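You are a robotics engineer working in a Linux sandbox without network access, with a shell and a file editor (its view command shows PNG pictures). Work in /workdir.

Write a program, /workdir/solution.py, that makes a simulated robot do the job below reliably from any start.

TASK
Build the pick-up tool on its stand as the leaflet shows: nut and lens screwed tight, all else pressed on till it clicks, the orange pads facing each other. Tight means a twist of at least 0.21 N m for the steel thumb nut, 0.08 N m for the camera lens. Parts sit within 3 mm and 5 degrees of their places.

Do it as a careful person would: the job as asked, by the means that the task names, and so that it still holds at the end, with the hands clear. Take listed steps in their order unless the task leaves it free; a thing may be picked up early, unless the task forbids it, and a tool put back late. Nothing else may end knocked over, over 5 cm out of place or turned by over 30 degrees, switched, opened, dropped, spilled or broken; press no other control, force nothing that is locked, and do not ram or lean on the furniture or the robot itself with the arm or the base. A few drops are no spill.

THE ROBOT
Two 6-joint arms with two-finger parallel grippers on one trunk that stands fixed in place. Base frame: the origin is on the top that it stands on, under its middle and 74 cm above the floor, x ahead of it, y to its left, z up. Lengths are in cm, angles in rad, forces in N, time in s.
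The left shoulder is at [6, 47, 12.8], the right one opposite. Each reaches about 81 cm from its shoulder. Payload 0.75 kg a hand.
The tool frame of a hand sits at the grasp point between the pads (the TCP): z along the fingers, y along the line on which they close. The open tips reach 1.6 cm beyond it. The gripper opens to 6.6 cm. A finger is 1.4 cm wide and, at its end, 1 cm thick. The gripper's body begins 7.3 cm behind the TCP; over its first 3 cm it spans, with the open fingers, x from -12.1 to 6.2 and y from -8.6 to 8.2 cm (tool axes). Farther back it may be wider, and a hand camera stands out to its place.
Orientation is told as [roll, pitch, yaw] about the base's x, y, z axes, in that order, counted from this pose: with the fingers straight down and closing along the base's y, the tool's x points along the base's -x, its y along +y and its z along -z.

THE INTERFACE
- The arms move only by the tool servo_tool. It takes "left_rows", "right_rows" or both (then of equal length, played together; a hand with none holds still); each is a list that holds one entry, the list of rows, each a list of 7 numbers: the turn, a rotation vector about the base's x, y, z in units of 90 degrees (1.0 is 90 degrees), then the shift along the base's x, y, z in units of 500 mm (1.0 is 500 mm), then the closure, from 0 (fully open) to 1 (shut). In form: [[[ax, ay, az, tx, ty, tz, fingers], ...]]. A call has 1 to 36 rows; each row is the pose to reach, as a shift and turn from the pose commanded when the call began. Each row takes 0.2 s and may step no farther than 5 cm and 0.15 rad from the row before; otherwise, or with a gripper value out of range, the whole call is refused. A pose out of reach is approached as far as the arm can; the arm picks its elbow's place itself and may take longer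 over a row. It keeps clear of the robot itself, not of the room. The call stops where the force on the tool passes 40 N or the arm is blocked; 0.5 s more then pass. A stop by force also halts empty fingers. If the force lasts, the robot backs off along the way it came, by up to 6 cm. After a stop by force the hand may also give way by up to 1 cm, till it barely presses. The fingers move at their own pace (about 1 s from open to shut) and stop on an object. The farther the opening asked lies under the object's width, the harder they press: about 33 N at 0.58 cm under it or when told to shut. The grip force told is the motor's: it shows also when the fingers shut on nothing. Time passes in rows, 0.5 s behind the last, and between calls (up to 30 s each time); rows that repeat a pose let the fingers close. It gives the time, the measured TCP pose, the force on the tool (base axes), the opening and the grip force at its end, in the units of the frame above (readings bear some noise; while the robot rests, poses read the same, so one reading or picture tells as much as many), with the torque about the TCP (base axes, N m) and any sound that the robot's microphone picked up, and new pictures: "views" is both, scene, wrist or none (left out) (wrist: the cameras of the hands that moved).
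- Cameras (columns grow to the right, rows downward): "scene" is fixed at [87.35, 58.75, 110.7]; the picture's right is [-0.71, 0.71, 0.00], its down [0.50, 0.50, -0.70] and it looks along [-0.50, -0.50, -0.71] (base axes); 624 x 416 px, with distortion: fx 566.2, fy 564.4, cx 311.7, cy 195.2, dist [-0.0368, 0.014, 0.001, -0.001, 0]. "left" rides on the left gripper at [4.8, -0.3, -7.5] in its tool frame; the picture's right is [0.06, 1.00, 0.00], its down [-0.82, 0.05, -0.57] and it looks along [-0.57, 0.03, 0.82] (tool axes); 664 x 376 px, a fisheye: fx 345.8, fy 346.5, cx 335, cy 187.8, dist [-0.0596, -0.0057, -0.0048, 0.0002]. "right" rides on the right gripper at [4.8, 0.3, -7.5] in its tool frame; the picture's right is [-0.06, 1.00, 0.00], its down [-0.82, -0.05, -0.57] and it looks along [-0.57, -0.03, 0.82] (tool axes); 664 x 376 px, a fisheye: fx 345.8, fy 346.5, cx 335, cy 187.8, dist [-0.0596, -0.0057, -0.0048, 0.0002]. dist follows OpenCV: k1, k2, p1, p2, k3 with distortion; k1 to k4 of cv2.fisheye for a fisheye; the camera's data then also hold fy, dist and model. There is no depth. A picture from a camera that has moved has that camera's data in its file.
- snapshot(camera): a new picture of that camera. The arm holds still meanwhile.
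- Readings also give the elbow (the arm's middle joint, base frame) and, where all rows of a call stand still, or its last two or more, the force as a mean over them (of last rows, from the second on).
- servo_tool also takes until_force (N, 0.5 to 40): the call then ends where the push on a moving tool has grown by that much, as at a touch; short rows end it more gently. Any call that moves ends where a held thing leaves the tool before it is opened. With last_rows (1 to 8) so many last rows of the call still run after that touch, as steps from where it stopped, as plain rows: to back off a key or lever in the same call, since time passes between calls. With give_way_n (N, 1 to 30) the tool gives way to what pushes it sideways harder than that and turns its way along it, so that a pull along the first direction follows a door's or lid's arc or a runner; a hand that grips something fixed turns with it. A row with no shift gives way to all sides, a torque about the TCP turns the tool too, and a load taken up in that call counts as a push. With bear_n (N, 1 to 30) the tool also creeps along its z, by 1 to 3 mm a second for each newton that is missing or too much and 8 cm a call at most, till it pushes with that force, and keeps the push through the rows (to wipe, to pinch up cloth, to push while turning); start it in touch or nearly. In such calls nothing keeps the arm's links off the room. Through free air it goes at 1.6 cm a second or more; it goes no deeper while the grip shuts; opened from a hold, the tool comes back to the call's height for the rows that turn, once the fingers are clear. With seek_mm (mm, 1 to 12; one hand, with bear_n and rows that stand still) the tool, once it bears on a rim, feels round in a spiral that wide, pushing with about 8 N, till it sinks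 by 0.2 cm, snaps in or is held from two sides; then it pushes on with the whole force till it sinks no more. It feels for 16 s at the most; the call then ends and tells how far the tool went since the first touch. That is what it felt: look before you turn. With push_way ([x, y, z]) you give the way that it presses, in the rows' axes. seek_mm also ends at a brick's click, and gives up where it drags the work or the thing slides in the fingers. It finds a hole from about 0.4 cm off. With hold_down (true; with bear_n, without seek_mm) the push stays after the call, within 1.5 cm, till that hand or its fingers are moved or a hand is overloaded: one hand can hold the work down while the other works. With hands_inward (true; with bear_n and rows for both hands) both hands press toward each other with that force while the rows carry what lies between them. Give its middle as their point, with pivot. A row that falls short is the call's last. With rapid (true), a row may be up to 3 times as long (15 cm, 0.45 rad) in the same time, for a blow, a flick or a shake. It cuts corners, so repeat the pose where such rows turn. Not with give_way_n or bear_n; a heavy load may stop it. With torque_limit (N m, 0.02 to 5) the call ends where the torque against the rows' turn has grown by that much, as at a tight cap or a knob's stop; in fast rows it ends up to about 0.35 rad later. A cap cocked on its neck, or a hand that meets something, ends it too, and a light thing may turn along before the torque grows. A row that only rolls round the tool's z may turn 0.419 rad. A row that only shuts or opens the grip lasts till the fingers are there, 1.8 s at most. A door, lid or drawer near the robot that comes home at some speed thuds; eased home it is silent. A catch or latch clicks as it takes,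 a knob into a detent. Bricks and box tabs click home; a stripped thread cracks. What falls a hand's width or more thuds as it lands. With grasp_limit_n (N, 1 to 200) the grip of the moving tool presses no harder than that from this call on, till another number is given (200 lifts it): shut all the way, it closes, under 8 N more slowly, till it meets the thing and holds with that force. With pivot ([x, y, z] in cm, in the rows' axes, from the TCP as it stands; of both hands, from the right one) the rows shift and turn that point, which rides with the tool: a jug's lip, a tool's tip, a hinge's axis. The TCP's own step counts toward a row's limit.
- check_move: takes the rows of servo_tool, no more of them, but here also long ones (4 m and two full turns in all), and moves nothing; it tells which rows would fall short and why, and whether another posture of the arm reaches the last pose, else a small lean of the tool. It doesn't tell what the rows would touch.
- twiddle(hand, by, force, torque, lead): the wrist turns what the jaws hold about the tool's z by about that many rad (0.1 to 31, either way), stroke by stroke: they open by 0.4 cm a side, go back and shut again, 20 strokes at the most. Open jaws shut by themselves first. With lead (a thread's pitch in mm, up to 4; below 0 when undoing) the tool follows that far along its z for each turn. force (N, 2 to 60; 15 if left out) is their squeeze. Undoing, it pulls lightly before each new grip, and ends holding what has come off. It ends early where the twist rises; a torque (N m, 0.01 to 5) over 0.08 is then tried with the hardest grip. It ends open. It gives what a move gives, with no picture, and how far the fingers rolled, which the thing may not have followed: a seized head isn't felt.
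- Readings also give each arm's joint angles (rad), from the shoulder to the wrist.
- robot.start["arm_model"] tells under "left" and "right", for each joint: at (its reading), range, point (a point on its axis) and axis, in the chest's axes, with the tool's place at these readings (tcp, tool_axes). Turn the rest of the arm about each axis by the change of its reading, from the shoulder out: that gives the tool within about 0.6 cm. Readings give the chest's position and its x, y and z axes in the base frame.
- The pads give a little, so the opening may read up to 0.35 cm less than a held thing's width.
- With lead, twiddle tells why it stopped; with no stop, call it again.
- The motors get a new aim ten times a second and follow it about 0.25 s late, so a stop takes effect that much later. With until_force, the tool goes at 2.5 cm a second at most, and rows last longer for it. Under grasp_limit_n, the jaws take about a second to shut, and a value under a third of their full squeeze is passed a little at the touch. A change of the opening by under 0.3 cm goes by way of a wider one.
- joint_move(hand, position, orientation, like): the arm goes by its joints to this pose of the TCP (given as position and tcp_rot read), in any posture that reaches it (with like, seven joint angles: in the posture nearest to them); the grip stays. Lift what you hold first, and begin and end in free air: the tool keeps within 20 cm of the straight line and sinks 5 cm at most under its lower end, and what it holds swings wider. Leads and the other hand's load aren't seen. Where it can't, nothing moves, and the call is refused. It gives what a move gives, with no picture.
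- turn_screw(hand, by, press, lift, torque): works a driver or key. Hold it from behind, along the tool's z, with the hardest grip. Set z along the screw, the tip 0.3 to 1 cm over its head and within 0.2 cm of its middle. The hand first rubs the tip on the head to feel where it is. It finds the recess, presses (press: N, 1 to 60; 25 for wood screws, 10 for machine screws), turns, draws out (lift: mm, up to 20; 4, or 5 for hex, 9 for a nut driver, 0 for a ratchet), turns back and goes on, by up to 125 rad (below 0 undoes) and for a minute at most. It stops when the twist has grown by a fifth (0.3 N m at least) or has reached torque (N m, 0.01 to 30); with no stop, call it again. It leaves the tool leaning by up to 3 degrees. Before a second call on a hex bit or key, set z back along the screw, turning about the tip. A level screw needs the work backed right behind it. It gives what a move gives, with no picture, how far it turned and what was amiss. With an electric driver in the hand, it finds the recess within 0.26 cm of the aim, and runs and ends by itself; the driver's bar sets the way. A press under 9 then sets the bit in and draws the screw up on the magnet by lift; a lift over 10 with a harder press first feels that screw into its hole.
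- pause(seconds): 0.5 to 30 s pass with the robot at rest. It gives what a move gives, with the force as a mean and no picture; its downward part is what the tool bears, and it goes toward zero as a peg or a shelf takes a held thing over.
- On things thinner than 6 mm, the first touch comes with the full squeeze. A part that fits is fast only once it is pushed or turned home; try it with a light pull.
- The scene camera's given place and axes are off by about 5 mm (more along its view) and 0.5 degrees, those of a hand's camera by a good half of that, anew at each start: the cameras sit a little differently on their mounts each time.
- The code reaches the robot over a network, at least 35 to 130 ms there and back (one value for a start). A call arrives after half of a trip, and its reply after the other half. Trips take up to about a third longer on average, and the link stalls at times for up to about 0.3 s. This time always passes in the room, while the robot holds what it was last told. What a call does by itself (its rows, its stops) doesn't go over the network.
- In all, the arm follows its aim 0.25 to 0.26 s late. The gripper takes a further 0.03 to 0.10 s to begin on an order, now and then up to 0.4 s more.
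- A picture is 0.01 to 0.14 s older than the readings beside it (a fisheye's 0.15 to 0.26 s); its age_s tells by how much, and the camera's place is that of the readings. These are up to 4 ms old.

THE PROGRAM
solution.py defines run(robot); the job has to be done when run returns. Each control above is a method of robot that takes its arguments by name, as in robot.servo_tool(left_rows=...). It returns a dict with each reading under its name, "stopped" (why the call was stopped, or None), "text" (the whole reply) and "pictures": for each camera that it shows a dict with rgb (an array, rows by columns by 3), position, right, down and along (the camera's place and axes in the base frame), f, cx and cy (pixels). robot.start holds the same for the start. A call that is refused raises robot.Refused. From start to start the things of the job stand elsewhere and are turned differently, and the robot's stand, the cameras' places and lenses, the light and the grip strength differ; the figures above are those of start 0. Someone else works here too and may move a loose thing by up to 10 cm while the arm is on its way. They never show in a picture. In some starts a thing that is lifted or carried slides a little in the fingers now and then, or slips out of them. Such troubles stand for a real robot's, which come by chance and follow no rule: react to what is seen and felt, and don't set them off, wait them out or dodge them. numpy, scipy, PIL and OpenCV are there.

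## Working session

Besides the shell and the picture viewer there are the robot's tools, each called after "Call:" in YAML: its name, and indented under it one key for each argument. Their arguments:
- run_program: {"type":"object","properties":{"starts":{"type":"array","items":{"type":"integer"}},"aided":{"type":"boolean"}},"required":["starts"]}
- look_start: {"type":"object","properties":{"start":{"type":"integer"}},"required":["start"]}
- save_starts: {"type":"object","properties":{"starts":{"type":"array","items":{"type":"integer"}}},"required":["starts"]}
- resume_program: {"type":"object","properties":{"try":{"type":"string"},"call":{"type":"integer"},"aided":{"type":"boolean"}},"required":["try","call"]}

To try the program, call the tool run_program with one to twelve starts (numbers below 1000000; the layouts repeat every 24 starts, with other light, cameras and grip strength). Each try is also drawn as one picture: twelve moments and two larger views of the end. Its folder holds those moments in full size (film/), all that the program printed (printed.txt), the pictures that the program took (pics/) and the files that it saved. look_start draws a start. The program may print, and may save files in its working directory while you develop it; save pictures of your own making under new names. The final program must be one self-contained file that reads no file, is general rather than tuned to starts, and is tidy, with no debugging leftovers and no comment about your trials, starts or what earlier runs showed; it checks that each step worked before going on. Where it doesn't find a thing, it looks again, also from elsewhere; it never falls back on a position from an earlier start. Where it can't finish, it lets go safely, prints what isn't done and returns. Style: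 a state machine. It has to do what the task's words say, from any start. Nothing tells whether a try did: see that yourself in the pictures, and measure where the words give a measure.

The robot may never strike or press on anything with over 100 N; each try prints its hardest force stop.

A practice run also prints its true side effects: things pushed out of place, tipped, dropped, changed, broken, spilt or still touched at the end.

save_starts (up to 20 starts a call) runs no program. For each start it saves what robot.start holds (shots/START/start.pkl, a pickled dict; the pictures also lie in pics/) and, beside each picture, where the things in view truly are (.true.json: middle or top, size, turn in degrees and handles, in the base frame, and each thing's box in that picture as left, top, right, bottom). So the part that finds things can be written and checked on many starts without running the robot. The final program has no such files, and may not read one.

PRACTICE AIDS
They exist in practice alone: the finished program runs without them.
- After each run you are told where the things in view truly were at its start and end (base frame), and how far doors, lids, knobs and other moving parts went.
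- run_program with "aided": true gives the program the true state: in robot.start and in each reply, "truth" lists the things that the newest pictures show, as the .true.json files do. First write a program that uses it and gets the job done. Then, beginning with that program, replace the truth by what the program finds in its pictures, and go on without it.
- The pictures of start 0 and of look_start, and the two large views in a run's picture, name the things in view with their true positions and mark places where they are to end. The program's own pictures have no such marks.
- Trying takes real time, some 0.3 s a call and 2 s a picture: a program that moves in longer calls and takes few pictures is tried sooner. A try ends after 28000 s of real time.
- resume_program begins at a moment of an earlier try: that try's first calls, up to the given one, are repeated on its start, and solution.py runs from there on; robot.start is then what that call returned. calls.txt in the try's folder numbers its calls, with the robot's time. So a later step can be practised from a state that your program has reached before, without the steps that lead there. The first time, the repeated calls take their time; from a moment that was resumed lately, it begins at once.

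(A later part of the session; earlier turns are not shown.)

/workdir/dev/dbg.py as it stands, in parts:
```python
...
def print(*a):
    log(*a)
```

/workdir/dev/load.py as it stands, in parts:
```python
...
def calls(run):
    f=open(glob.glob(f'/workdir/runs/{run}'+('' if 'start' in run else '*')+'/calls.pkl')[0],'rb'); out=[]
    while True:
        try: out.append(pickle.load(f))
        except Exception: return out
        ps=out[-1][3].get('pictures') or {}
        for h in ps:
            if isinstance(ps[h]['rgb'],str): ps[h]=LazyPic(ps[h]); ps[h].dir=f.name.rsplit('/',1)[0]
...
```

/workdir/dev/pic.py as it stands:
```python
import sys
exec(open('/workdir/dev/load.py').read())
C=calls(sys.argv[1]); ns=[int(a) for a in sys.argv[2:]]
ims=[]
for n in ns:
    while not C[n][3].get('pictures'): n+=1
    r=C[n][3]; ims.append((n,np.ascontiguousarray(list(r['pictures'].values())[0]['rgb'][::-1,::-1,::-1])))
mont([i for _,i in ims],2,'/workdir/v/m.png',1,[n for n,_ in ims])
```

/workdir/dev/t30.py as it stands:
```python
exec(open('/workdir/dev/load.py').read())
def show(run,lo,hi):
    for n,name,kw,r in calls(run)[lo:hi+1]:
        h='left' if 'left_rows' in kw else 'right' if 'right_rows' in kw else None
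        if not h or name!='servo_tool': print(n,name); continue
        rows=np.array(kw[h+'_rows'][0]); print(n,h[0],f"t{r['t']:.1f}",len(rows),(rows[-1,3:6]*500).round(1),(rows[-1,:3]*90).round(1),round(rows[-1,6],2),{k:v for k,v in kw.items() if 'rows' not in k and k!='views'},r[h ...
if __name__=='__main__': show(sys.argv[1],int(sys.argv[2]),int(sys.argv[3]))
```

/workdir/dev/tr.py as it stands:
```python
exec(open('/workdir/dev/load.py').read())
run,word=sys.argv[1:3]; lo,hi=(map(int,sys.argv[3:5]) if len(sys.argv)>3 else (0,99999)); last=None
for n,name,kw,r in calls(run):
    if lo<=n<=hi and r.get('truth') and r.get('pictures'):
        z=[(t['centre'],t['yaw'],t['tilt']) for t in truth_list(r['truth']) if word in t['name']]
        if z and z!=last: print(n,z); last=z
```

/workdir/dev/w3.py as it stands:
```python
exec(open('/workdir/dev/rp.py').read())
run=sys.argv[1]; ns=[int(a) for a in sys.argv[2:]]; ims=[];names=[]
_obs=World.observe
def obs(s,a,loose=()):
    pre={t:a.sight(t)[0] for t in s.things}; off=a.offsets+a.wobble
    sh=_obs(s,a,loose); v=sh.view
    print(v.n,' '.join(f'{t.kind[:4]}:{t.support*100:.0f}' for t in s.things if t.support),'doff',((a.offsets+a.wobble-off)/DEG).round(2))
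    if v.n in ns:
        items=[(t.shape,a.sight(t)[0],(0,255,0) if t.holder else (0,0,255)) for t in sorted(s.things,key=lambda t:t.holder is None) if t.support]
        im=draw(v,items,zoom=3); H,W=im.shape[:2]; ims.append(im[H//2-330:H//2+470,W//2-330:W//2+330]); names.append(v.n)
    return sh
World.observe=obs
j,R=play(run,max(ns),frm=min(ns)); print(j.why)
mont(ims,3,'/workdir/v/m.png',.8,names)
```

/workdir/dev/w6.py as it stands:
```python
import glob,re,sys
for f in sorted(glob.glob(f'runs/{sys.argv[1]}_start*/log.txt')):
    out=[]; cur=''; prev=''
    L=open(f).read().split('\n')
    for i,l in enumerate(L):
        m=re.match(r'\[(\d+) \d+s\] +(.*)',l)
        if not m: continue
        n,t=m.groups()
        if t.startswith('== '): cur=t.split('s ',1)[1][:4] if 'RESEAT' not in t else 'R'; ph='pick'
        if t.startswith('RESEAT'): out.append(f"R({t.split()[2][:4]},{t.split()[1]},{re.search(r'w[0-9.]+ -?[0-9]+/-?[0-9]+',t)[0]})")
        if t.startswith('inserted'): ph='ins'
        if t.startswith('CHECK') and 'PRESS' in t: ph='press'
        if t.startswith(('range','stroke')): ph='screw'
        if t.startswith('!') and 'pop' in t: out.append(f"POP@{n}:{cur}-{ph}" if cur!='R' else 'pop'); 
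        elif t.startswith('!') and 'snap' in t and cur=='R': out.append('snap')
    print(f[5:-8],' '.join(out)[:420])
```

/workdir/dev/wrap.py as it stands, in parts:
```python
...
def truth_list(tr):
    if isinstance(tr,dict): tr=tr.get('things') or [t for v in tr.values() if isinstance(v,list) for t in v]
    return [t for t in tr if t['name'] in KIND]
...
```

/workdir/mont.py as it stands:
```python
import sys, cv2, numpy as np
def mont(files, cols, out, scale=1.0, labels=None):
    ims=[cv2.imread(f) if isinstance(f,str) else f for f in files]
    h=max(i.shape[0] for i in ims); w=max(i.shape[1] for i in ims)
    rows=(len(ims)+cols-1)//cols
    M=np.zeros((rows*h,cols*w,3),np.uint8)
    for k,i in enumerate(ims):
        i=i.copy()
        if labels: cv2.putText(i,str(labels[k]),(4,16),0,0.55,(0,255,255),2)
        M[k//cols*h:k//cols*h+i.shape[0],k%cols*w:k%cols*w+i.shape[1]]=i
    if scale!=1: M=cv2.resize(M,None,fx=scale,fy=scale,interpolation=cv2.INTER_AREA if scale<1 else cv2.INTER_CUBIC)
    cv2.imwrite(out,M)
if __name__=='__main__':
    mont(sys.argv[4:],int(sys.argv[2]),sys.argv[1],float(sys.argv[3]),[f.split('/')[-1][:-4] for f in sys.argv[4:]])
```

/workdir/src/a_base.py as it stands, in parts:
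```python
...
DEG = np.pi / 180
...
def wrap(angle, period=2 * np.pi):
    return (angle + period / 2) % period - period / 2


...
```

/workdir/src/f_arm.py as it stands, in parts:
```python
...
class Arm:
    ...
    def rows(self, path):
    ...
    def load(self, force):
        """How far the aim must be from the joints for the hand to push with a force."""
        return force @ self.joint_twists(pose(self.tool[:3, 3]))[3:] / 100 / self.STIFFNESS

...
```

```bash
cd /workdir; grep -v " see " runs/050_start200/log.txt | sed -n '1,400p' | awk -F'[][ ]' '$2>=425 && $2<=680' | cut -c1-200; python3 dev/w6.py 050 | cut -c1-200 | head -60
```

```text
[435 712s]   ! snap 
[435 712s]  sink True SNAP 23.7/24 20.9/19 18.2/12 16.0/15 13.6/4 13.1/2 12.4/2 11.1/3 10.9/3 9.5/2 9.1/1 8.5/2 7.3/3 4.0/2 xy [0.2 0. ]
[435 712s]  inserted None [-0.2  0.   0.5  0.1  0.4 -0.1] grip 20.6
[438 716s] CHECK red coupling SEARCH sup0.60 [-0.2  0.2  0.1  0.  -0.3 -0.1] true [9.0, -3.4] z5.1 yaw-120.0 tilt0
[442 716s] == state438 real 1316s vacuum block [36. -2.] r c6.8 w1.80 132/0>89/0 (3s)
[445 725s]  merit vacuum block 1.29
[448 729s]  merit vacuum block 1.23
[449 735s] Trouble: the hand did not get down to the vacuum block.
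[454 742s]  hints vacu1.36(36,-2,-0.0,t0)
[462 753s]  inspected>1.07 vacu1.32(36,-2,-0.1,t0)
[466 753s] == state462 real 1373s vacuum block [36. -2.] r c7.4 w1.80 -48/-12>89/-12 (3s)
[469 762s]  merit vacuum block 1.28
[472 766s]  merit vacuum block 1.25
[473 772s] Trouble: the hand did not get down to the vacuum block.
[478 779s]  hints vacu1.35(36,-2,-0.0,t0)
[486 789s]  inspected>1.07 vacu1.32(36,-2,-0.1,t0)
[492 794s] == state486 real 1428s vacuum block [36. -2.] l c8.6 w1.80 -48/-12>-91/-12 (7s)
[495 800s]  reset_aim
[497 802s]  merit vacuum block 1.27
[500 806s]  merit vacuum block 1.25
[521 836s]   ! snap 
[521 836s]  sink True SNAP 17.4/44 15.5/38 13.6/14 11.8/6 11.9/18 9.0/3 8.7/2 8.4/3 6.5/3 4.3/7 4.0/2 4.0/7 2.8/4 xy [-0.  -0.4]
[521 836s]  inserted None [-0.4  0.  -0.7  0.4 -0.8 -0.2] grip 21.4
[524 841s] CHECK vacuum block SEARCH sup0.64 [-0.8 -0.2 -0.9  0.3 -0.  -0.5] true [16.0, -12.2] z5.1 yaw-90.0 tilt0
[530 847s] == state524 real 1511s gripper body [ -2. -19.] r c8.4 w2.62 -25/13>89/12 (7s)
[533 852s]  merit gripper body 1.18
[536 856s]  merit gripper body 1.14
[556 887s]   ! snap 
[556 887s]  sink True SNAP 21.4/33 19.0/15 18.5/19 15.5/8 13.2/16 11.2/9 9.4/4 8.7/3 5.2/2 4.5/2 4.2/5 3.4/7 xy [-0.1  0.7]
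[556 887s]  inserted None [-0.7 -0.1 -0.1  0.2  0.3 -0.1] grip 21.3
[559 892s] CHECK gripper body SEARCH sup0.57 [ 0.1  0.3  0.2 -0.1 -0.5 -0.1] true [10.9, -12.2] z5.1 yaw-90.0 tilt0
[563 892s] == state559 real 1581s camera [25.  4.] r c5.8 w4.02 176/0>-1/0 (2s)
[566 899s]  merit camera 1.26
[569 903s]  merit camera 1.23
[570 907s] Trouble: the hand did not get down to the camera.
[575 914s]  hints came1.32(25,5,0.1,t1)
[586 933s]  inspected>1.07 came1.28(25,5,0.0,t1)
[592 939s] == state586 real 1641s camera [25.  5.] r c5.8 w4.02 -4/-0>-1/0 (6s)
[595 945s]  merit camera 1.22
[598 949s]  merit camera 1.19
[599 952s] Trouble: the hand did not get down to the camera.
[604 960s]  hints came1.33(25,4,0.1,t0)
[612 970s]  inspected>1.07 came1.29(25,5,0.1,t1)
[616 970s] == state612 real 1687s camera [25.  5.] r c5.8 w4.02 86/-1>-1/0 (3s)
[619 976s]  merit camera 1.26
[622 981s]  merit camera 1.25
[644 1013s]   ! snap 
[644 1013s]  sink True SNAP 23.7/9 20.8/2 19.6/4 17.2/8 14.7/9 13.7/11 10.7/7 10.4/8 8.5/7 6.9/7 4.4/6 3.5/7 3.3/8 2.6/6 xy [0.5 0.3]
[644 1013s]  inserted None [-0.3  0.5 -0.9  0.6  0.4 -0.2] grip 20.8
[647 1017s] CHECK camera SEARCH sup0.63 [-0.3  0.6 -1.   0.3 -0.6 -0.3] true [12.8, 0.6] z5.1 yaw89.0 tilt0
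[651 1017s] == state647 real 1765s lens [25. -6.] r c6.7 w3.87 21/-0>-1/0 (4s)
[654 1023s]  merit lens 1.15
[657 1027s]  merit lens 1.15
[673 1053s]   ! pop 
[677 1057s]  sink True  15.1/38 14.3/27 13.3/21 10.6/6 7.8/8 5.9/4 2.7/2 2.7/3 2.6/2 1.2/1 0.4/5 xy [ 0.5 -0.1]
[678 1058s]  inserted None [-0.1  0.1  2.4  0.8  0.4  0.1] grip 3.6
050_start173 POP@552:lens-pick POP@603:lens-screw R(came,6,w4.04 -0/-0) snap
050_start174 POP@494:lens-screw R(came,6,w4.02 1/-0) snap
050_start195 POP@482:lens-screw POP@548:lens-screw R(came,6,w4.02 0/-0) snap POP@974:ring-press R(came,6,w4.03 -180/-48) snap POP@1032:diff-pick R(came,6,w4.03 -180/-48) snap
050_start196 POP@669:lens-pick POP@729:lens-screw R(came,6,w4.02 -90/-0) R(came,9,w4.02 -90/-0) snap
050_start199 POP@578:lens-pick R(came,6,w4.02 1/-0) snap
050_start200 POP@673:lens-pick POP@727:lens-screw R(came,6,w4.02 -1/0) snap POP@1035:ring-pick R(came,6,w4.02 179/-48) snap
050_start201 POP@463:lens-pick POP@523:lens-screw R(came,6,w4.02 -0/0) snap pop R(came,6,w4.02 -0/0) snap POP@1076:ring-press R(came,6,w4.02 180/-48) snap
050_start202 POP@588:lens-pick R(came,6,w4.03 -179/-0) snap POP@968:ring-press R(came,6,w4.02 -179/-48) snap POP@1016:diff-pick R(came,6,w4.02 -179/-48) snap
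050_start208 POP@485:lens-pick R(came,6,w4.02 -0/-0) snap
050_start209 POP@431:lens-pick R(came,6,w4.02 -0/0) snap POP@764:ring-press R(came,6,w4.04 -180/-48) snap
050_start210 POP@481:lens-pick R(came,6,w4.02 1/-0) snap
050_start211 POP@797:lens-pick R(came,6,w4.03 -179/-0) snap POP@1330:ring-press R(came,6,w4.02 -179/-48) snap
```

```bash
cd /workdir; grep -v " see " runs/050_start211/log.txt | awk -F'[][ ]' '$2>=20 && $2<=330' | cut -c1-200
```

```text
[28 71s] SURVEY missing ['plate', 'nut', 'stand']
[28 71s]  merit ring light 1.24
[28 71s]  merit finger 1.29
[28 71s]  merit finger 1.27
[28 71s]  hints plat1.40(11,31,0.0,t0) stan1.21(13,4,0.2,t1) nut1.11(-4,14,-0.0,t0) plat1.06(43,14,-0.0,t1) plat1.03(47,-17,0.2,t5) nut0.97(-5,39,0.6,t51)
[38 114s]  inspected>1.07 plat1.40(11,31,0.1,t1)
[46 127s]  inspected>1.07 stan1.27(13,4,0.1,t0)
[54 142s]  inspected>1.07 nut1.05(-4,14,-0.1,t0)
[104 174s] == state68 real 466s finger [4. 8.] r c14.9 w1.29 89/12>60/12 MOVE to [23.95 -7.97  0.  ] up1.0 (38s)
[107 196s] Trouble: the right hand has no way there.
[111 202s]  hints fing1.31(4,8,-0.0,t0) nut1.31(-4,14,-0.0,t0)
[119 218s]  inspected>1.07 fing1.31(4,8,-0.1,t0)
[127 235s]  inspected>1.07 nut1.12(-4,14,-0.1,t0)
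[167 245s] == state127 real 574s finger [4. 8.] l c15.6 w1.73 20/12>60/12 MOVE to [23.95 -8.03  0.01] up1.0 (30s)
[170 256s]  merit finger 1.27
[173 263s]  merit finger 1.18
[186 285s]  sink True  7.4/34 6.1/28 5.0/11 4.9/12 4.3/17 -0.4/12 xy [0.7 0.9]
[194 298s]  hints fing1.37(24,-8,-0.0,t0) fing0.98(37,-19,0.4,t84)
[202 309s]  inspected>1.07 fing1.34(24,-8,-0.1,t0)
[216 315s] == state202 real 670s plate [12. 31.] l c7.4 w3.80 66/-0>61/-0 (18s)
[225 333s]  merit plate 1.35
[228 337s]  merit plate 1.04
[236 350s] Trouble: the plate has shifted too far in the hand.
[251 398s]   !  stopped in row 1 (left hand): the force on the tool passed its limit at 40 N (the readings are from after the stop)
[251 398s]  sink False  9.9/15 6.9/16 5.1/15 3.7/11 3.3/10 3.3/10 2.5/10 1.2/10 0.9/10 1.1/11 xy [-1.   0.3]
[257 405s]  hints plat1.40(13,28,0.1,t0)
[265 413s]  inspected>1.07 plat1.40(13,28,0.1,t0)
[279 421s] == state265 real 846s plate [13. 28.] l c7.4 w3.80 36/-0>31/-0 (16s)
[288 435s]  merit plate 1.31
[291 439s]  merit plate 1.07
[311 480s]  sink True  21.3/32 17.6/14 14.0/11 11.7/9 10.9/9 8.9/2 8.7/7 4.5/6 3.4/3 1.1/5 0.6/4 -3.5/10 xy [-0.3  1. ]
[313 486s]  sink True  1.7/3 0.2/5 xy [ 0.4 -0.3]
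[314 487s]  inserted None [0.5 0.1 1.1 0.5 0.  0.2] grip 33.3
[317 491s] CHECK plate SEARCH sup0.70 [ 0.5  0.3  0.1 -0.  -0.1  0.2] true [12.7, 3.9] z4.3 yaw-90.0 tilt0
```

```bash
cd /workdir; for r in "445 450" "469 474" "566 571" "595 600" "619 624"; do python3 dev/t30.py 050_start200 $r | cut -c1-200; echo; done;  python3 dev/t30.py 050_start196 757 764 | cut -c1-200; python3 dev/t30.py 050_start210 700 707 | cut -c1-200
```

```text
445 r t724.8 1 [0. 0. 0.] [0. 0. 0.] 0.0 {} [35.83, -1.26, 11.89] [  0.6  -4.8 130.1] F [6.2, 9.7, 2.3] 6.54 0.1  
446 r t726.5 1 [0. 0. 0.] [0. 0. 0.] 0.55 {} [35.84, -1.28, 11.88] [  0.6  -4.8 130.2] F [1.7, 4.8, 0.9] 3.08 0.0  
447 r t728.5 7 [ -5.5   1.8 -34.5] [ 0.2  0.3 -1.5] 0.55 {} [35.54, -1.51, 7.73] [  1.2  -4.9 128.9] F [11.6, 16.6, -0.8] 3.08 0.1  
448 r t729.2 1 [0. 0. 0.] [0. 0. 0.] 0.55 {} [35.53, -1.51, 7.74] [  1.2  -4.9 128.9] F [11.5, 15.0, -0.2] 3.08 0.0  
449 r t734.8 22 [  0.3   2.3 -59.5] [-0.5 -0.3 -0.5] 0.55 {} [35.65, -1.21, 3.38] [ -0.2  -4.8 127.8] F [1.1, -0.4, 2.8] 3.08 0.0  
450 r t737.6 11 [ 0.6  1.9 53.7] [ 1.2 -0.7  0.5] 0.55 {} [35.52, -1.34, 6.77] [  0.6  -4.6 128.3] F [2.3, 3.1, -5.5] 3.08 0.0  

469 r t761.9 1 [0. 0. 0.] [0. 0. 0.] 0.0 {} [34.14, 0.09, 11.3] [ -0.8  -6.8 -49. ] F [-9.7, -16.7, -3.5] 6.6 0.0  
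470 r t763.5 1 [0. 0. 0.] [0. 0. 0.] 0.55 {} [34.16, 0.09, 11.31] [ -0.7  -7.  -49.1] F [-6.1, -13.9, -1.4] 3.02 0.0  
471 r t765.2 6 [  9.4  -7.7 -24.1] [ 0.2 -0.7 -2.1] 0.55 {} [34.43, -0.32, 7.58] [ -1.   -7.4 -50.6] F [10.7, 20.4, 0.3] 3.02 0.1  
472 r t766.0 1 [0. 0. 0.] [0. 0. 0.] 0.55 {} [34.43, -0.33, 7.6] [ -1.   -7.4 -50.6] F [9.8, 19.5, -0.4] 3.02 0.0  
473 r t771.5 23 [ 10.3 -10.4 -61.6] [-0.7  0.2 -0.8] 0.55 {} [35.66, -1.26, 3.12] [ -0.1  -7.6 -51.5] F [-0.2, 0.9, 3.2] 3.02 0.1  
474 r t774.3 11 [-10.4  12.2  53.4] [ 1.3 -0.3  1.7] 0.55 {} [35.0, -0.74, 6.61] [ -0.9  -7.7 -51.2] F [-0.8, -1.1, -4.1] 3.02 0.0  

566 r t898.8 1 [0. 0. 0.] [0. 0. 0.] 0.0 {} [24.47, 5.03, 10.28] [ -1.7  -4.3 173.6] F [5.7, 17.9, 1.2] 6.56 0.1  
567 r t900.4 1 [0. 0. 0.] [0. 0. 0.] 0.21 {} [24.47, 4.99, 10.3] [ -1.7  -4.3 173.6] F [0.1, 2.2, -1.9] 5.27 0.1  
568 r t902.1 6 [  0.7  -1.6 -29.3] [ 0.2  0.  -0.7] 0.21 {} [24.47, 4.77, 7.1] [ -2.   -4.4 172.9] F [6.7, 19.9, -0.9] 5.27 0.0  
569 r t902.9 1 [0. 0. 0.] [0. 0. 0.] 0.21 {} [24.48, 4.77, 7.11] [ -2.   -4.4 172.9] F [7.1, 17.9, -1.3] 5.27 0.0  
570 r t906.7 14 [  0.6   0.1 -41.8] [-1.1  0.2 -0.5] 0.21 {} [24.61, 4.98, 4.58] [ -2.4  -4.2 172.6] F [0.0, 0.7, 2.9] 5.27 0.0  
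571 r t909.5 11 [ 0.4  2.1 53.7] [ 1.3 -0.4  0.6] 0.21 {} [24.6, 4.81, 7.83] [ -1.6  -4.3 172.8] F [0.2, 2.0, -5.7] 5.27 0.2  

595 r t945.0 1 [0. 0. 0.] [0. 0. 0.] 0.0 {} [24.01, 4.87, 9.66] [ 1.6  4.5 -6.5] F [-5.5, -16.6, -1.9] 6.56 0.1  
596 r t946.3 1 [0. 0. 0.] [0. 0. 0.] 0.21 {} [24.11, 4.99, 9.61] [ 1.9  4.2 -6.8] F [3.5, 5.8, 2.9] 5.26 0.1  
597 r t947.9 5 [  8.6  -5.4 -25.2] [-0.1  0.  -0.4] 0.21 {} [24.79, 4.3, 6.73] [ 1.5  4.4 -7. ] F [3.3, 9.3, 2.2] 5.26 0.1  
598 r t948.6 1 [0. 0. 0.] [0. 0. 0.] 0.21 {} [24.79, 4.29, 6.72] [ 1.5  4.4 -7. ] F [3.9, 10.1, 0.9] 5.26 0.0  
599 r t952.2 13 [ -6.6   7.8 -28.8] [ 0.5 -0.5 -0.5] 0.21 {} [24.71, 5.03, 4.67] [ 2.4  4.2 -7.8] F [-0.6, -3.2, 2.6] 5.26 0.0  
600 r t955.2 11 [ 0.2  1.6 53.8] [ 1.3 -0.4  0.5] 0.21 {} [24.63, 5.02, 8.21] [ 2.1  4.1 -7.5] F [0.7, 1.5, -4.6] 5.26 0.1  

619 r t976.5 1 [0. 0. 0.] [0. 0. 0.] 0.0 {} [24.57, 4.73, 10.69] [ 4.2 -2.7 82.9] F [-7.0, -15.7, -2.9] 6.56 0.0  
620 r t977.8 1 [0. 0. 0.] [0. 0. 0.] 0.21 {} [24.49, 4.73, 10.76] [ 4.5 -2.6 83. ] F [-6.4, -16.4, -2.0] 5.25 0.0  
621 r t979.8 7 [  0.1  -0.2 -36.2] [-0.2  0.2 -0.5] 0.21 {} [24.59, 4.81, 7.6] [ 4.4 -2.9 82.7] F [-1.1, 1.5, 3.4] 5.25 0.1  
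622 r t980.6 1 [0. 0. 0.] [0. 0. 0.] 0.21 {} [24.59, 4.8, 7.58] [ 4.4 -2.9 82.7] F [-0.4, 1.1, 4.0] 5.25 0.1  
623 r t984.8 16 [ -2.    1.2 -37. ] [-0.5  0.3 -0.3] 0.21 {} [24.63, 4.88, 3.86] [ 4.7 -2.5 82.3] F [-0.2, 1.5, 4.1] 5.25 0.0  
624 r t985.8 1 [0. 0. 0.] [0. 0. 0.] 1.0 {'grasp_limit_n': 200} [24.59, 4.85, 3.77] [ 4.8 -2.4 82.2] F [1.0, 4.1, 6.4] 3.96 21.2  

757 check_move
758 l t1209.3 20 [-146.2 -399.7  -53. ] [  1.8   1.4 -90.4] 0.0 {} [12.96, 0.78, 16.98] [  0.4   1.9 -87. ] F [-1.9, 13.4, -3.2] 6.58 0.1  
759 l t1210.1 1 [0. 0. 0.] [0. 0. 0.] 0.0 {} [12.96, 0.77, 16.98] [  0.4   1.9 -87. ] F [-2.5, 12.4, -3.0] 6.58 0.0  
760 l t1212.6 1 [0. 0. 0.] [0. 0. 0.] 0.21 {} [13.04, 0.73, 16.99] [  0.6   1.9 -87. ] F [0.5, 8.1, -1.6] 5.21 0.1  
761 l t1214.8 8 [  4.7   5.3 -47. ] [-0.7  0.4  1. ] 0.21 {} [13.16, 1.18, 11.87] [ -0.1   1.2 -86.5] F [1.9, -10.3, 1.2] 5.21 0.0  
762 l t1215.5 1 [0. 0. 0.] [0. 0. 0.] 0.21 {} [13.16, 1.19, 11.86] [ -0.1   1.2 -86.5] F [0.7, -9.5, 1.5] 5.21 0.2  
763 l t1221.2 14 [ -3.4  -3.8 -31. ] [-0.3 -0.8 -1.3] 0.21 {} [13.24, 0.85, 9.48] [  0.6   0.1 -87.1] F [0.0, -0.9, 4.0] 5.21 0.1  
764 l t1224.0 11 [ 0.2 -0.6 51.9] [-1.4 -0.2  0.1] 0.21 {} [13.13, 1.0, 13.08] [  0.8   1.  -87.3] F [0.5, -1.1, -4.6] 5.21 0.1  
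700 check_move
701 r t1072.0 23 [ -75.4  477.2 -135.5] [-0.9  0.4 30.8] 0.0 {} [20.11, 7.07, 8.23] [-3.7  0.9 32.3] F [-5.1, -23.7, -4.2] 6.59 0.0  
702 r t1072.9 1 [0. 0. 0.] [0. 0. 0.] 0.0 {} [20.11, 7.08, 8.24] [-3.7  0.9 32.3] F [-5.3, -22.2, -2.8] 6.59 0.0  
703 r t1076.4 1 [0. 0. 0.] [0. 0. 0.] 0.61 {} [20.11, 7.15, 8.15] [-3.6  0.7 32.3] F [1.5, 5.1, 1.0] 2.58 0.0  
704 r t1078.0 5 [-3.6  0.2 -9.5] [ 2.8 -0.9  0.1] 0.61 {} [19.91, 7.05, 5.97] [-2.4 -0.7 32.5] F [6.1, 24.3, -0.2] 2.58 0.1  
705 r t1078.9 1 [0. 0. 0.] [0. 0. 0.] 0.61 {} [19.91, 7.05, 5.98] [-2.4 -0.7 32.5] F [6.0, 24.3, -0.2] 2.58 0.0  
706 r t1082.2 12 [ -2.6   0.9 -36.2] [-0.9  0.4  0.1] 0.61 {} [19.8, 7.4, 4.07] [-2.  -1.3 32.5] F [0.3, 3.2, 4.4] 2.58 0.1  
707 r t1085.0 11 [ 0.4  2.1 53.8] [ 1.3 -0.3 -0.1] 0.61 {} [19.68, 7.2, 7.24] [-2.5 -0.6 32.1] F [1.0, 1.6, -5.7] 2.58 0.0  
```

```bash
cd /workdir; python3 dev/t30.py 050_start211 225 256 | cut -c1-230; grep " see " runs/050_start211/log.txt | awk -F'[][ ]' '$2>=225 && $2<=256' | cut -c1-300
```

```text
225 l t332.6 1 [0. 0. 0.] [0. 0. 0.] 0.0 {} [11.21, 30.85, 8.42] [-0.8  0.3 63.1] F [-0.3, -6.0, 2.0] 6.6 0.0  
226 l t334.1 1 [0. 0. 0.] [0. 0. 0.] 0.24 {} [11.26, 30.88, 8.41] [-0.8  0.4 63. ] F [-0.3, -5.4, 1.0] 4.98 0.0  
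227 l t336.0 7 [  0.2   2.1 -41.6] [ 1.8  0.6 -0.1] 0.24 {} [11.3, 31.19, 4.39] [-0.1 -0.4 63.1] F [-2.2, -1.5, 3.0] 4.98 0.1  
228 l t336.8 1 [0. 0. 0.] [0. 0. 0.] 0.24 {} [11.3, 31.2, 4.39] [-0.1 -0.4 63.1] F [-2.2, -1.0, 3.7] 4.98 0.0  
229 l t339.6 9 [  0.3  -3.1 -18.8] [-0.4  0.2  0.2] 0.24 {} [11.34, 30.79, 2.4] [ 0.  -0.1 63. ] F [0.7, -1.5, 4.3] 4.98 0.0  
230 l t341.1 1 [0. 0. 0.] [0. 0. 0.] 1.0 {'grasp_limit_n': 200} [11.35, 30.81, 2.36] [ 0.1 -0.1 63. ] F [-1.3, 1.2, 1.0] 3.77 33.0  
231 l t343.3 8 [  6.5 -35.3   4. ] [-0.2 -0.1 -0. ] 1.0 {} [11.99, 27.96, 2.35] [ 0.4 -0.5 63. ] F [-0.3, 7.6, -2.0] 3.77 33.1  
232 l t344.8 5 [ 0.5 -1.9 34.4] [-1.1 -0.3 -0.2] 1.0 {} [12.0, 27.9, 5.32] [ 0.2 -0.4 62.8] F [2.4, 0.7, -14.3] 3.77 33.3  
233 l t345.6 1 [0. 0. 0.] [0. 0. 0.] 1.0 {} [12.0, 27.9, 5.34] [ 0.2 -0.4 62.8] F [2.9, -0.4, -14.1] 3.77 33.3  
234 check_move
235 l t349.1 13 [   5.6 -239.9   69. ] [ 3.4 -1.1 -6.4] 1.0 {} [12.69, 3.51, 11.94] [ 1.2 -3.7 56.4] F [-0.9, 13.4, -5.8] 3.77 33.0  
236 l t350.0 1 [0. 0. 0.] [0. 0. 0.] 1.0 {} [12.68, 3.5, 11.95] [ 1.2 -3.7 56.4] F [-0.2, 13.4, -5.7] 3.77 32.7  
237 l t366.6 1 [0. 0. 0.] [0. 0. 0.] 1.0 {'grasp_limit_n': 200} [12.66, 3.36, 11.92] [ 1.1 -3.6 56.3] F [-0.1, 4.7, -4.9] 3.77 32.7  
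238 l t369.4 11 [-0.4  1.1 48.9] [-1.1 -0.1 -0.6] 1.0 {} [12.68, 3.43, 15.55] [ 1.4 -4.3 56.2] F [0.1, -2.1, -10.0] 3.77 32.4  
239 check_move
240 l t372.7 13 [  -3.3  241.1 -118.2] [-0.   0.1  7.3] 1.0 {} [12.25, 27.38, 6.0] [-0.2 -2.1 62.7] F [0.9, 1.4, -1.0] 3.77 33.0  
241 l t373.4 1 [0. 0. 0.] [0. 0. 0.] 1.0 {} [12.25, 27.39, 5.99] [-0.2 -2.1 62.7] F [1.1, 1.3, -1.4] 3.77 33.3  
242 l t389.7 9 [ -3.1   0.8 -28.4] [-0.2 -0.3 -1. ] 1.0 {} [11.97, 27.57, 3.2] [-0.9 -1.9 62.3] F [2.1, 1.4, 0.1] 3.77 33.6  
243 l t390.6 2 [ 0.5  0.4 -2. ] [ 0.4 -0.1  0. ] 1.0 {} [11.95, 27.68, 2.91] [-0.4 -2.4 62.3] F [1.0, 2.3, -0.5] 3.77 32.7  
244 l t391.6 2 [ 0.7 -0.3 -2. ] [ 0.2 -0.1 -0. ] 1.0 {} [11.95, 27.65, 2.73] [-0.3 -2.4 62.3] F [-2.2, 0.9, 1.3] 3.77 32.3  
245 l t392.6 2 [ 0.2 -0.  -2. ] [ 0.2  0.  -0. ] 1.0 {} [12.0, 27.68, 2.59] [-0.2 -2.8 62.4] F [0.8, 1.9, 1.4] 3.77 32.4  
246 l t393.6 2 [ 0. -0. -2.] [ 0.2  0.1 -0. ] 1.0 {} [12.01, 27.67, 2.55] [-0.2 -2.8 62.4] F [0.0, 3.0, 12.3] 3.77 33.2  
247 l t394.5 2 [-0.  0. -2.] [ 0.2  0.1 -0. ] 1.0 {} [12.01, 27.67, 2.55] [-0.2 -2.8 62.4] F [-2.7, 10.2, 21.3] 3.77 32.9  
248 l t395.5 2 [-0.  0. -2.] [ 0.2  0.1 -0. ] 1.0 {} [12.01, 27.67, 2.47] [-0.2 -2.9 62.3] F [-2.7, 10.4, 25.1] 3.78 33.2  
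249 l t396.4 2 [-0.  0. -2.] [ 0.2  0.1 -0. ] 1.0 {} [12.0, 27.63, 2.34] [ 0.1 -3.1 62.3] F [-4.6, 11.4, 24.7] 3.78 33.1  
250 l t397.4 2 [-0.  0. -2.] [ 0.2  0.1 -0. ] 1.0 {} [12.0, 27.62, 2.31] [ 0.1 -3.2 62.3] F [-6.7, 15.4, 36.7] 3.77 33.4  
251 l t398.0 2 [-0.   0.1 -2. ] [ 0.2  0.1 -0. ] 1.0 {} [11.99, 27.62, 2.32] [ 0.1 -3.2 62.3] F [-2.3, 1.8, 3.6] 3.77 33.1  stopped in row 1 (left hand): the force on the too
252 l t399.0 1 [0. 0. 0.] [0. 0. 0.] 0.26 {} [11.94, 27.59, 2.31] [ 0.2 -3.  62.4] F [-1.9, 1.0, 2.5] 4.85 0.2  
253 l t400.9 7 [-1.9 -9.1 32.5] [-2.4 -0.  -0.1] 0.26 {} [11.9, 27.05, 5.17] [-0.5 -1.8 62.8] F [-0.8, -1.2, -5.2] 4.86 0.0  
254 check_move
255 check_move
256 l t403.9 9 [ 11.1  28.3 164.4] [-19.1  10.1  -6. ] 0.0 {} [12.77, 29.37, 21.52] [-1.3 20.3 56.4] F [-0.9, -1.0, -4.0] 6.56 0.1  
[225 333s]  see diff:81 plat:74 
[228 337s]  see plat:64 
[233 346s]  see diff:74 plat:61 
[236 350s]  see diff:85 lens:62 plat:12 nut:55 fing:15 
[241 373s]  see diff:81 plat:12 
```

```bash
cd /workdir; python3 dev/tr.py 050_start211 plate 225 260; python3 dev/w3.py 050_start211 233 236 241 2>&1 | tail -8; grep -v " see " runs/050_start196/log.txt | awk -F'[][ ]' '$2>=50 && $2<=200' | cut -c1-200;  python3 dev/tr.py 050_start196 plate 60 200
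```

```text
225 [([11.5, 30.8, 1.2], -84.0, 0)]
233 [([12.1, 28.0, 4.2], -84.0, 3)]
236 [([12.8, 3.6, 10.8], -90.0, 17)]
241 [([12.3, 27.4, 4.7], -83.0, 19)]
257 [([12.5, 27.6, 1.2], -85.0, 0)]
222 red :86 vacu:72 diff:84 lens:44 stan:70 nut:55 fing:81 doff [ 0.01  0.02  0.   -0.04 -0.01  0.01]
225 diff:81 plat:74 doff [-0.    0.03  0.18 -0.04  0.    0.05]
228 plat:64 doff [-0.03  0.05  0.09 -0.02 -0.01  0.1 ]
233 diff:74 plat:61 doff [ 0.01  0.03  0.04 -0.1   0.07 -0.  ]
236 diff:85 lens:62 plat:12 nut:55 fing:15 doff [ 0.02 -0.05 -0.02  0.07 -0.1   0.04]
Trouble: the plate has shifted too far in the hand.
241 diff:81 plat:12 doff [-0.    0.03  0.04 -0.13  0.03  0.06]
242 servo_tool vs servo_tool
[72 122s] == state48 real 351s plate [ 6. 30.] l c9.1 w3.80 -114/-0>-120/0 (40s)
[81 145s]  merit plate 1.25
[84 149s]  merit plate 1.01
[92 186s] Trouble: the plate has shifted too far in the hand.
[104 246s]  sink True  8.0/32 5.2/32 3.4/31 2.3/29 1.3/31 1.2/31 0.2/27 xy [-0.1  2.7]
[114 262s]  hints plat1.12(7,27,0.1,t0)
[122 272s]  inspected>1.15 plat1.37(7,27,0.0,t0)
[140 281s] == state122 real 653s plate [ 7. 27.] l c7.7 w3.80 46/0>30/-0 (24s)
[149 302s]  merit plate 0.37
[149 302s] Trouble: the plate is not where it was.
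[162 316s]  hints plat1.02(-4,26,-0.4,t4)
[192 362s]  hints plat1.02(-4,26,-0.4,t4) plat0.92(50,8,-0.0,t2) plat0.88(50,-5,-0.1,t0)
75 [([6.1, 30.1, 1.2], -84.0, 0)]
89 [([6.4, 27.5, 4.3], -82.0, 5)]
92 [([11.7, -6.6, 9.9], -86.0, 12)]
97 [([6.6, 27.0, 5.2], -71.0, 25)]
110 [([6.3, 27.5, 1.2], -74.0, 0)]
149 [([1.6, 22.2, 1.2], -74.0, 0)]
```

View /workdir/v/m.png

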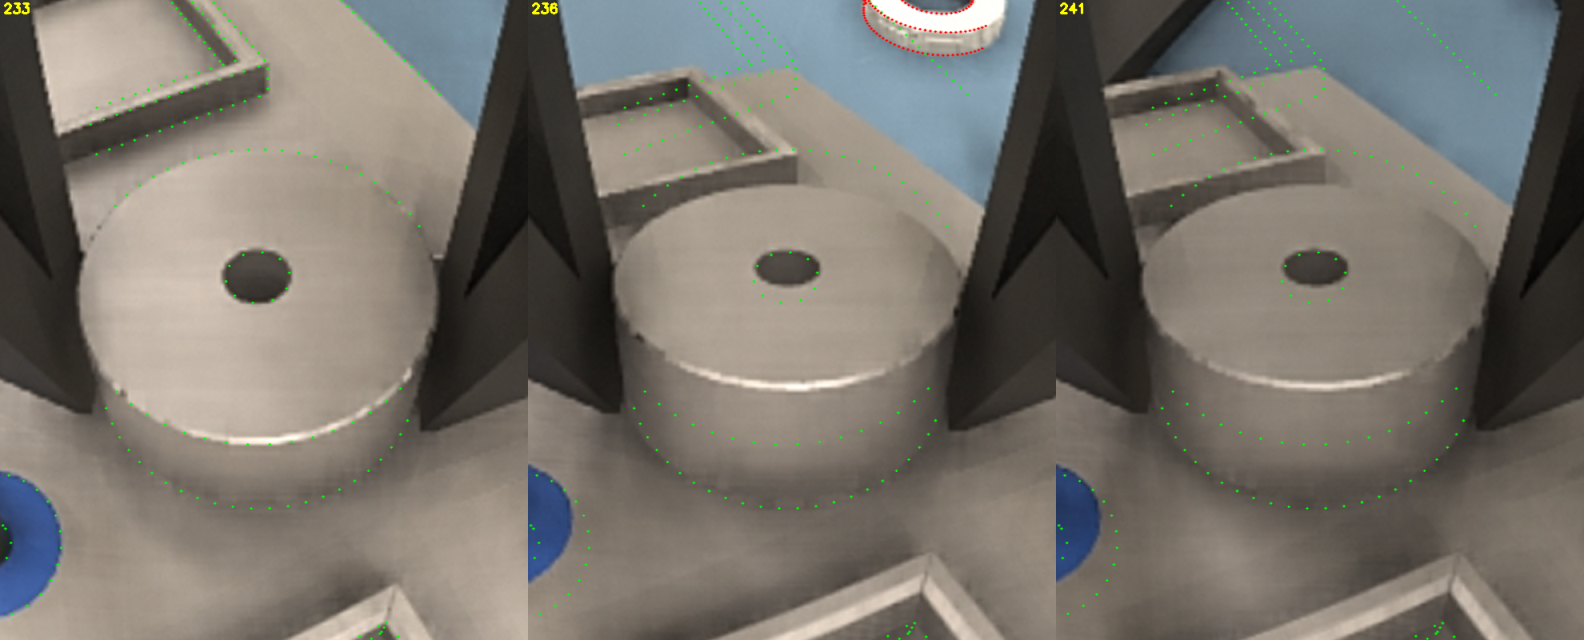

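```bash
cd /workdir; cat > dev/q3.py <<'E'
exec(open('/workdir/dev/load.py').read())
import os
for d in sorted(glob.glob('/workdir/runs/0[45][0-9]_start*')):
    run=os.path.basename(d)
    if int(run[:3])<47 or not os.path.exists(d+'/calls.pkl'): continue
    out=[]; held=None
    for n,name,kw,r in calls(run)[:400]:
        if 'left_position' not in r: 
            if not (r.get('truth') and held): continue
        else: last=r
        for h in ('left','right'):
            if abs(last[h+'_gripper_width']-3.77)<0.12 and last[h+'_grasp_force']>15:
                if held!=h: out.append(f"| {h[0]} g{last[h+'_grasp_force']:.0f}")
                held=h
                if r.get('truth') and r.get('pictures'):
                    z=[t for t in truth_list(r['truth']) if 'plate' in t['name']]
                    if z: out.append(f"t{z[0]['tilt']}(y{wrap((last[h+'_tcp_rot'][2]/DEG-z[0]['yaw'])*DEG)/DEG:.0f})" if 'g' in out[-1] else f"t{z[0]['tilt']}")
            elif held==h: held=None
    print(run,' '.join(out)[:150])
E
python3 dev/q3.py
```

```text
047_start129 | l g26 t1(y119) t2 t0
047_start84 | l g32 t1(y-63) t2 t1
047_start85 | r g33 t0(y122) t2 t0
047_start86 | l g31 t1(y118) t2 t2
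047_start87 | l g33 t3(y153) t2 t1
047_start88 | l g30 t0(y149) t2 t0
047_start90 | l g33 t1(y151) t1 t1
047_start91 | l g33 | l g33 | l g33 | l g33 t2(y161) t2 t0
047_start92 | l g33 t2(y149) t2 t0
047_start93 | l g23 t1(y-58) t3 t0
047_start94 | l g33 t1(y-73)
047_start95 | l g30 t2(y145) t2 t0
048_start147 | l g33 t0(y-57) t1 t2 t0
048_start148 | l g33 t2(y-27) t12 t3 t0
048_start151 | l g22 t1(y-62) t1 t2 t0
048_start152 | l g33 t0(y147) t2 t2 t0
048_start153 | l g33 t1(y151) t1 t1 t0
048_start154 | l g25 t1(y129) t0 t2 t1
048_start157 | r g20 t1(y123) t0 t2 t0
048_start160 | l g25 t1(y150) t1 t1 t1
048_start161 | l g33 t1(y-61) t1 t2 t0
048_start162 | l g33 t1(y149) t1 t2 t0
048_start163 | l g26 t2(y147) t16 t18 | l g26 t0(y-33) t1 t3 t0
048_start165 | l g28 t1(y123) t1 t2 t1
049_start157 | r g20 t1(y123) t1 t2 t1
049_start168 | r g20 t1(y-28) t1 t3 t1
049_start169 | l g31 t1(y-63) t1 t2 t1
049_start170 | l g33 t1(y145) t1 t2 t0
049_start173 
049_start174 | l g27 t0(y-57) t1 t3 t0
049_start179 | r g33 t1(y-57) t1 t2 t0
049_start180 | l g28 t1(y-64) t2 t2 t0
049_start182 | l g33 t1(y-63) t1 t3 t1
049_start183 | l g28 t0(y154) t3 t2 t1
049_start188 | l g33 t0(y149) t1 t1 t0
049_start190 | l g30 t0(y47) t2 t2 | l g30 t1(y46)
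050_start173 | l g24 t1(y-63) t1 t2 t0
050_start174 | l g27 t0(y-57) t1 t2 t0
050_start195 | l g34 t1(y-56) t2 t2 t0
050_start196 | l g29 t5(y-29) t12 t25 | l g29
050_start199 | l g20 t1(y-61) t1 t2 t0
050_start200 | l g21 t1(y117) t0 t1 t1
050_start201 | l g33 t1(y121) t2 t2 t1
050_start202 | l g33 t1(y128) t0 t2 t0
050_start208 | l g33 t1(y-60) t1 t2 t0
050_start209 | l g33 t1(y-62) t2 t3 t0
050_start210 | l g27 t1(y149) t1 t2 t0
050_start211 | l g33 t3(y147) t17 t19 | l g33 t0(y117) t3 t3 t1
```

```bash
cd /workdir; python3 dev/pic.py 050_start211 222 225 233 241; python3 dev/t30.py 050_start196 84 97 | cut -c1-200;  python3 dev/tr.py 048_start163 plate 60 200; python3 dev/tr.py 048_start148 plate 60 140
```

```text
84 l t149.1 1 [0. 0. 0.] [0. 0. 0.] 0.24 {} [6.67, 30.82, 4.71] [  -0.3    2.  -111.4] F [2.0, -0.2, 3.4] 5.0 0.0  
85 l t152.3 10 [ -0.9  -3.9 -19.6] [-0.7  0.5 -0.2] 0.24 {} [6.5, 30.45, 2.77] [  -0.3    1.4 -111.4] F [-1.6, -2.1, 3.3] 5.0 0.1  
86 l t153.3 1 [0. 0. 0.] [0. 0. 0.] 1.0 {'grasp_limit_n': 200} [6.52, 30.44, 2.74] [  -0.5    1.3 -111.9] F [0.2, -3.0, 7.2] 3.78 29.3  
87 l t155.2 7 [  3.3 -32.7   4.4] [-0.3 -0.   0.4] 1.0 {} [6.73, 27.91, 2.74] [  -0.7    1.7 -111.5] F [-1.8, 6.7, -4.5] 3.78 29.4  
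88 l t156.8 5 [ 0.8 -1.4 34.2] [-1.1 -0.3  0.3] 1.0 {} [6.87, 27.85, 5.81] [  -0.5    1.7 -111.4] F [-1.2, -0.3, -11.9] 3.78 28.8  
89 l t157.6 1 [0. 0. 0.] [0. 0. 0.] 1.0 {} [6.88, 27.84, 5.82] [  -0.5    1.7 -111.4] F [-1.4, -1.4, -10.7] 3.78 28.9  
90 check_move
91 l t184.9 22 [  55.3 -335.3   66.3] [ 4.7 -1.3 -6.8] 1.0 {} [12.17, -6.23, 11.71] [  -1.7    6.4 -118.4] F [-2.7, 23.5, -8.7] 3.76 28.8  
92 l t185.6 1 [0. 0. 0.] [0. 0. 0.] 1.0 {} [12.17, -6.24, 11.71] [  -1.7    6.4 -118.4] F [-2.6, 22.2, -8.7] 3.76 29.3  
93 l t208.7 1 [0. 0. 0.] [0. 0. 0.] 1.0 {'grasp_limit_n': 200} [12.23, -6.32, 11.62] [  -1.7    6.4 -118.2] F [-0.3, 7.7, -5.9] 3.76 28.7  
94 l t211.5 11 [-1.8 18.9 47.7] [-0.7 -0.1 -0.3] 1.0 {} [12.17, -4.66, 14.77] [  -2.3    7.6 -118. ] F [0.5, -4.6, -9.5] 3.76 29.0  
95 check_move
96 l t216.9 22 [ -54.2  319.1 -112.8] [ 8.6 -7.3  2.2] 1.0 {} [6.92, 26.9, 6.92] [   3.    14.7 -115.4] F [0.2, -4.1, 7.3] 3.66 28.9  
97 l t217.7 1 [0. 0. 0.] [0. 0. 0.] 1.0 {} [6.93, 26.91, 6.9] [   3.    14.7 -115.4] F [0.2, -3.8, 5.2] 3.66 28.7  
104 [([11.5, 30.8, 1.2], -84.0, 0)]
171 [([12.1, 28.0, 4.1], -84.0, 2)]
174 [([13.1, 3.6, 10.8], -88.0, 16)]
179 [([12.0, 27.8, 5.1], -82.0, 18)]
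195 [([12.6, 27.4, 1.2], -79.0, 0)]
75 [([6.1, 30.1, 1.2], -84.0, 0)]
89 [([6.5, 27.4, 4.1], -84.0, 2)]
92 [([11.7, -6.6, 10.5], -88.0, 12)]
94 [([13.3, -6.3, 10.5], -90.0, 3)]
106 [([12.8, -6.1, 5.5], -90.0, 0)]
```

View /workdir/v/m.png

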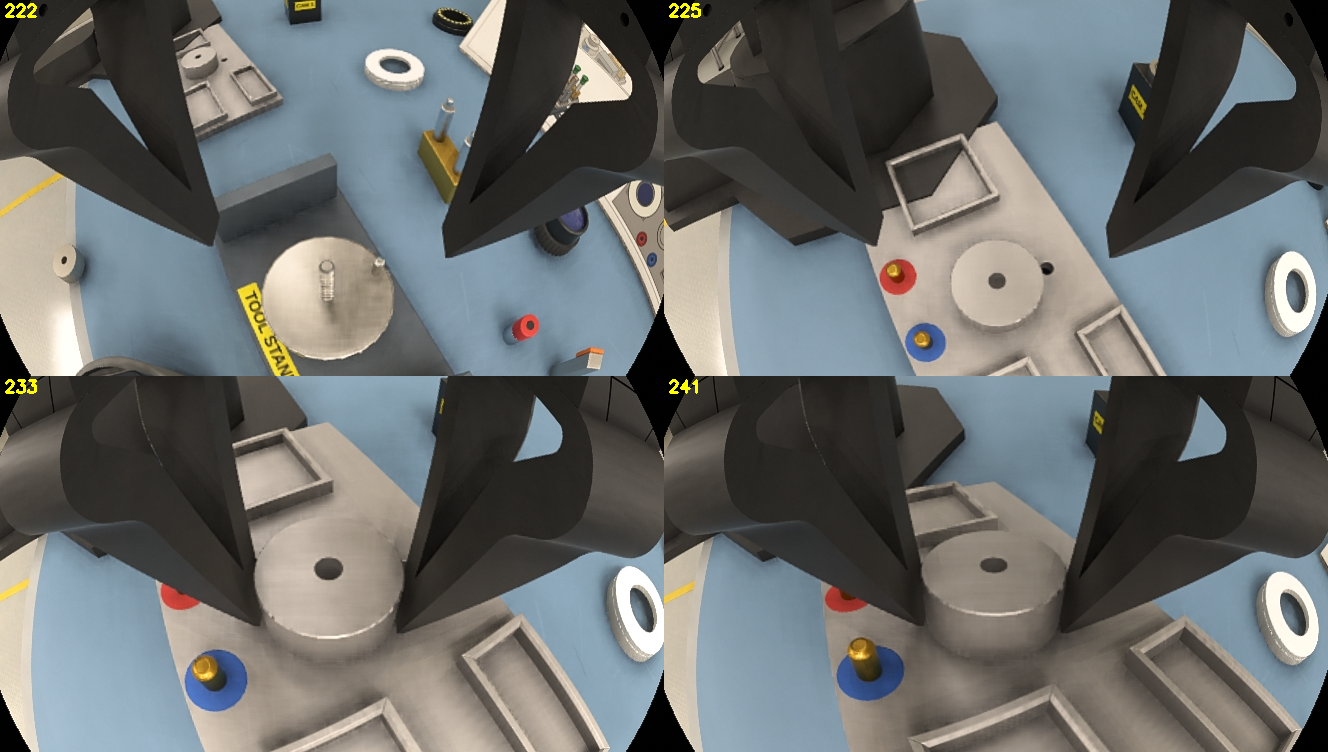

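```bash
cd /workdir; grep -n "hull" src/*.py | cut -c1-190; cat > dev/q4.py <<'E'
exec(open('/workdir/dev/load.py').read())
for run,n in (('050_start211',235),('050_start196',91),('048_start163',173),('048_start148',91)):
    C=calls(run); kw=C[n][2]; r=C[n-2][3]; rows=np.array(kw['left_rows'][0]); p=np.array(r['left_position'])
    print(run,p); print(np.c_[p+rows[:,3:6]*50,rows[:,:3]*90].round(1)[:14])
E
python3 dev/q4.py
```

```text
src/b_shape.py:36:        self.hull = np.stack(np.meshgrid(*(spaced(*ends, 2) for ends in np.c_[self.low, self.high])), -1).reshape(-1, 3)
src/g_find.py:40:        hull = cv2.approxPolyDP(cv2.convexHull((points - middle[[k, 2]]).astype(np.float32)), 0.04, True)[:, 0]
src/g_find.py:41:        for a, b in zip(hull, np.roll(hull, 1, 0)):
src/g_find.py:82:        points = apply(inverse(self.camera) @ at, shape.hull)
src/h_plan.py:179:        points = np.vstack([points, apply(arm.held.at, arm.held.shape.hull)])
src/i_cell.py:198:        nearest = min((apply(part.at, part.shape.hull) - arm.shoulder)[:, :2], key=np.linalg.norm)
src/i_world.py:153:                hull = apply(seen[thing], thing.shape.hull)
src/i_world.py:154:                return [other for other, at in seen.items() if other.shape.distance(apply(inverse(at), hull)).min() < 0.5]
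050_start211 [12.   27.9   5.34]
[[12.  27.9  7.6 -0.   0.  -0.1]
 [12.  27.9  9.9 -0.   0.  -0.2]
 [12.6 24.9 10.7  1.5 -0.  -0.9]
 [13.  21.8 11.7  1.7 -0.1 -1.7]
 [13.2 18.7 12.4  2.  -0.3 -2.5]
 [13.4 15.5 12.9  2.3 -0.4 -3.3]
 [13.4 12.5 13.1  2.6 -0.6 -4.1]
 [13.2  9.5 13.   2.9 -0.7 -4.9]
 [13.   6.6 12.8  3.1 -0.9 -5.6]
 [12.6  3.9 12.2  3.4 -1.1 -6.4]
 [12.6  3.9 12.2  3.4 -1.1 -6.4]
 [12.6  3.9 12.2  3.4 -1.1 -6.4]
 [12.6  3.9 12.2  3.4 -1.1 -6.4]]
050_start196 [ 6.88 27.84  5.82]
[[ 6.9 27.9  8.   0.  -0.1  0.2]
 [ 6.9 27.9 10.1  0.  -0.2  0.3]
 [ 8.9 26.1 10.1  1.4 -0.4 -0.8]
 [11.2 24.5 10.3  1.6 -0.5 -1.3]
 [13.8 23.1 10.4  1.9 -0.7 -1.9]
 [16.6 22.  10.4  2.2 -0.7 -2.5]
 [19.7 21.2 10.2  2.6 -0.8 -3. ]
 [23.  20.8  9.9  3.  -0.7 -3.6]
 [26.3 20.7  9.5  3.3 -0.7 -4.1]
 [26.1 17.2 10.3  3.4 -0.7 -4.4]
 [25.8 13.9 11.   3.6 -0.7 -4.6]
 [25.1 10.8 11.6  3.7 -0.7 -4.8]
 [24.1  7.7 12.1  3.8 -0.7 -5.1]
 [22.8  4.9 12.4  4.  -0.7 -5.3]]Traceback (most recent call last):
  File "/workdir/dev/q4.py", line 3, in <module>
    C=calls(run); kw=C[n][2]; r=C[n-2][3]; rows=np.array(kw['left_rows'][0]); p=np.array(r['left_position'])
                                                                                         ~^^^^^^^^^^^^^^^^^
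KeyError: 'left_position'
```

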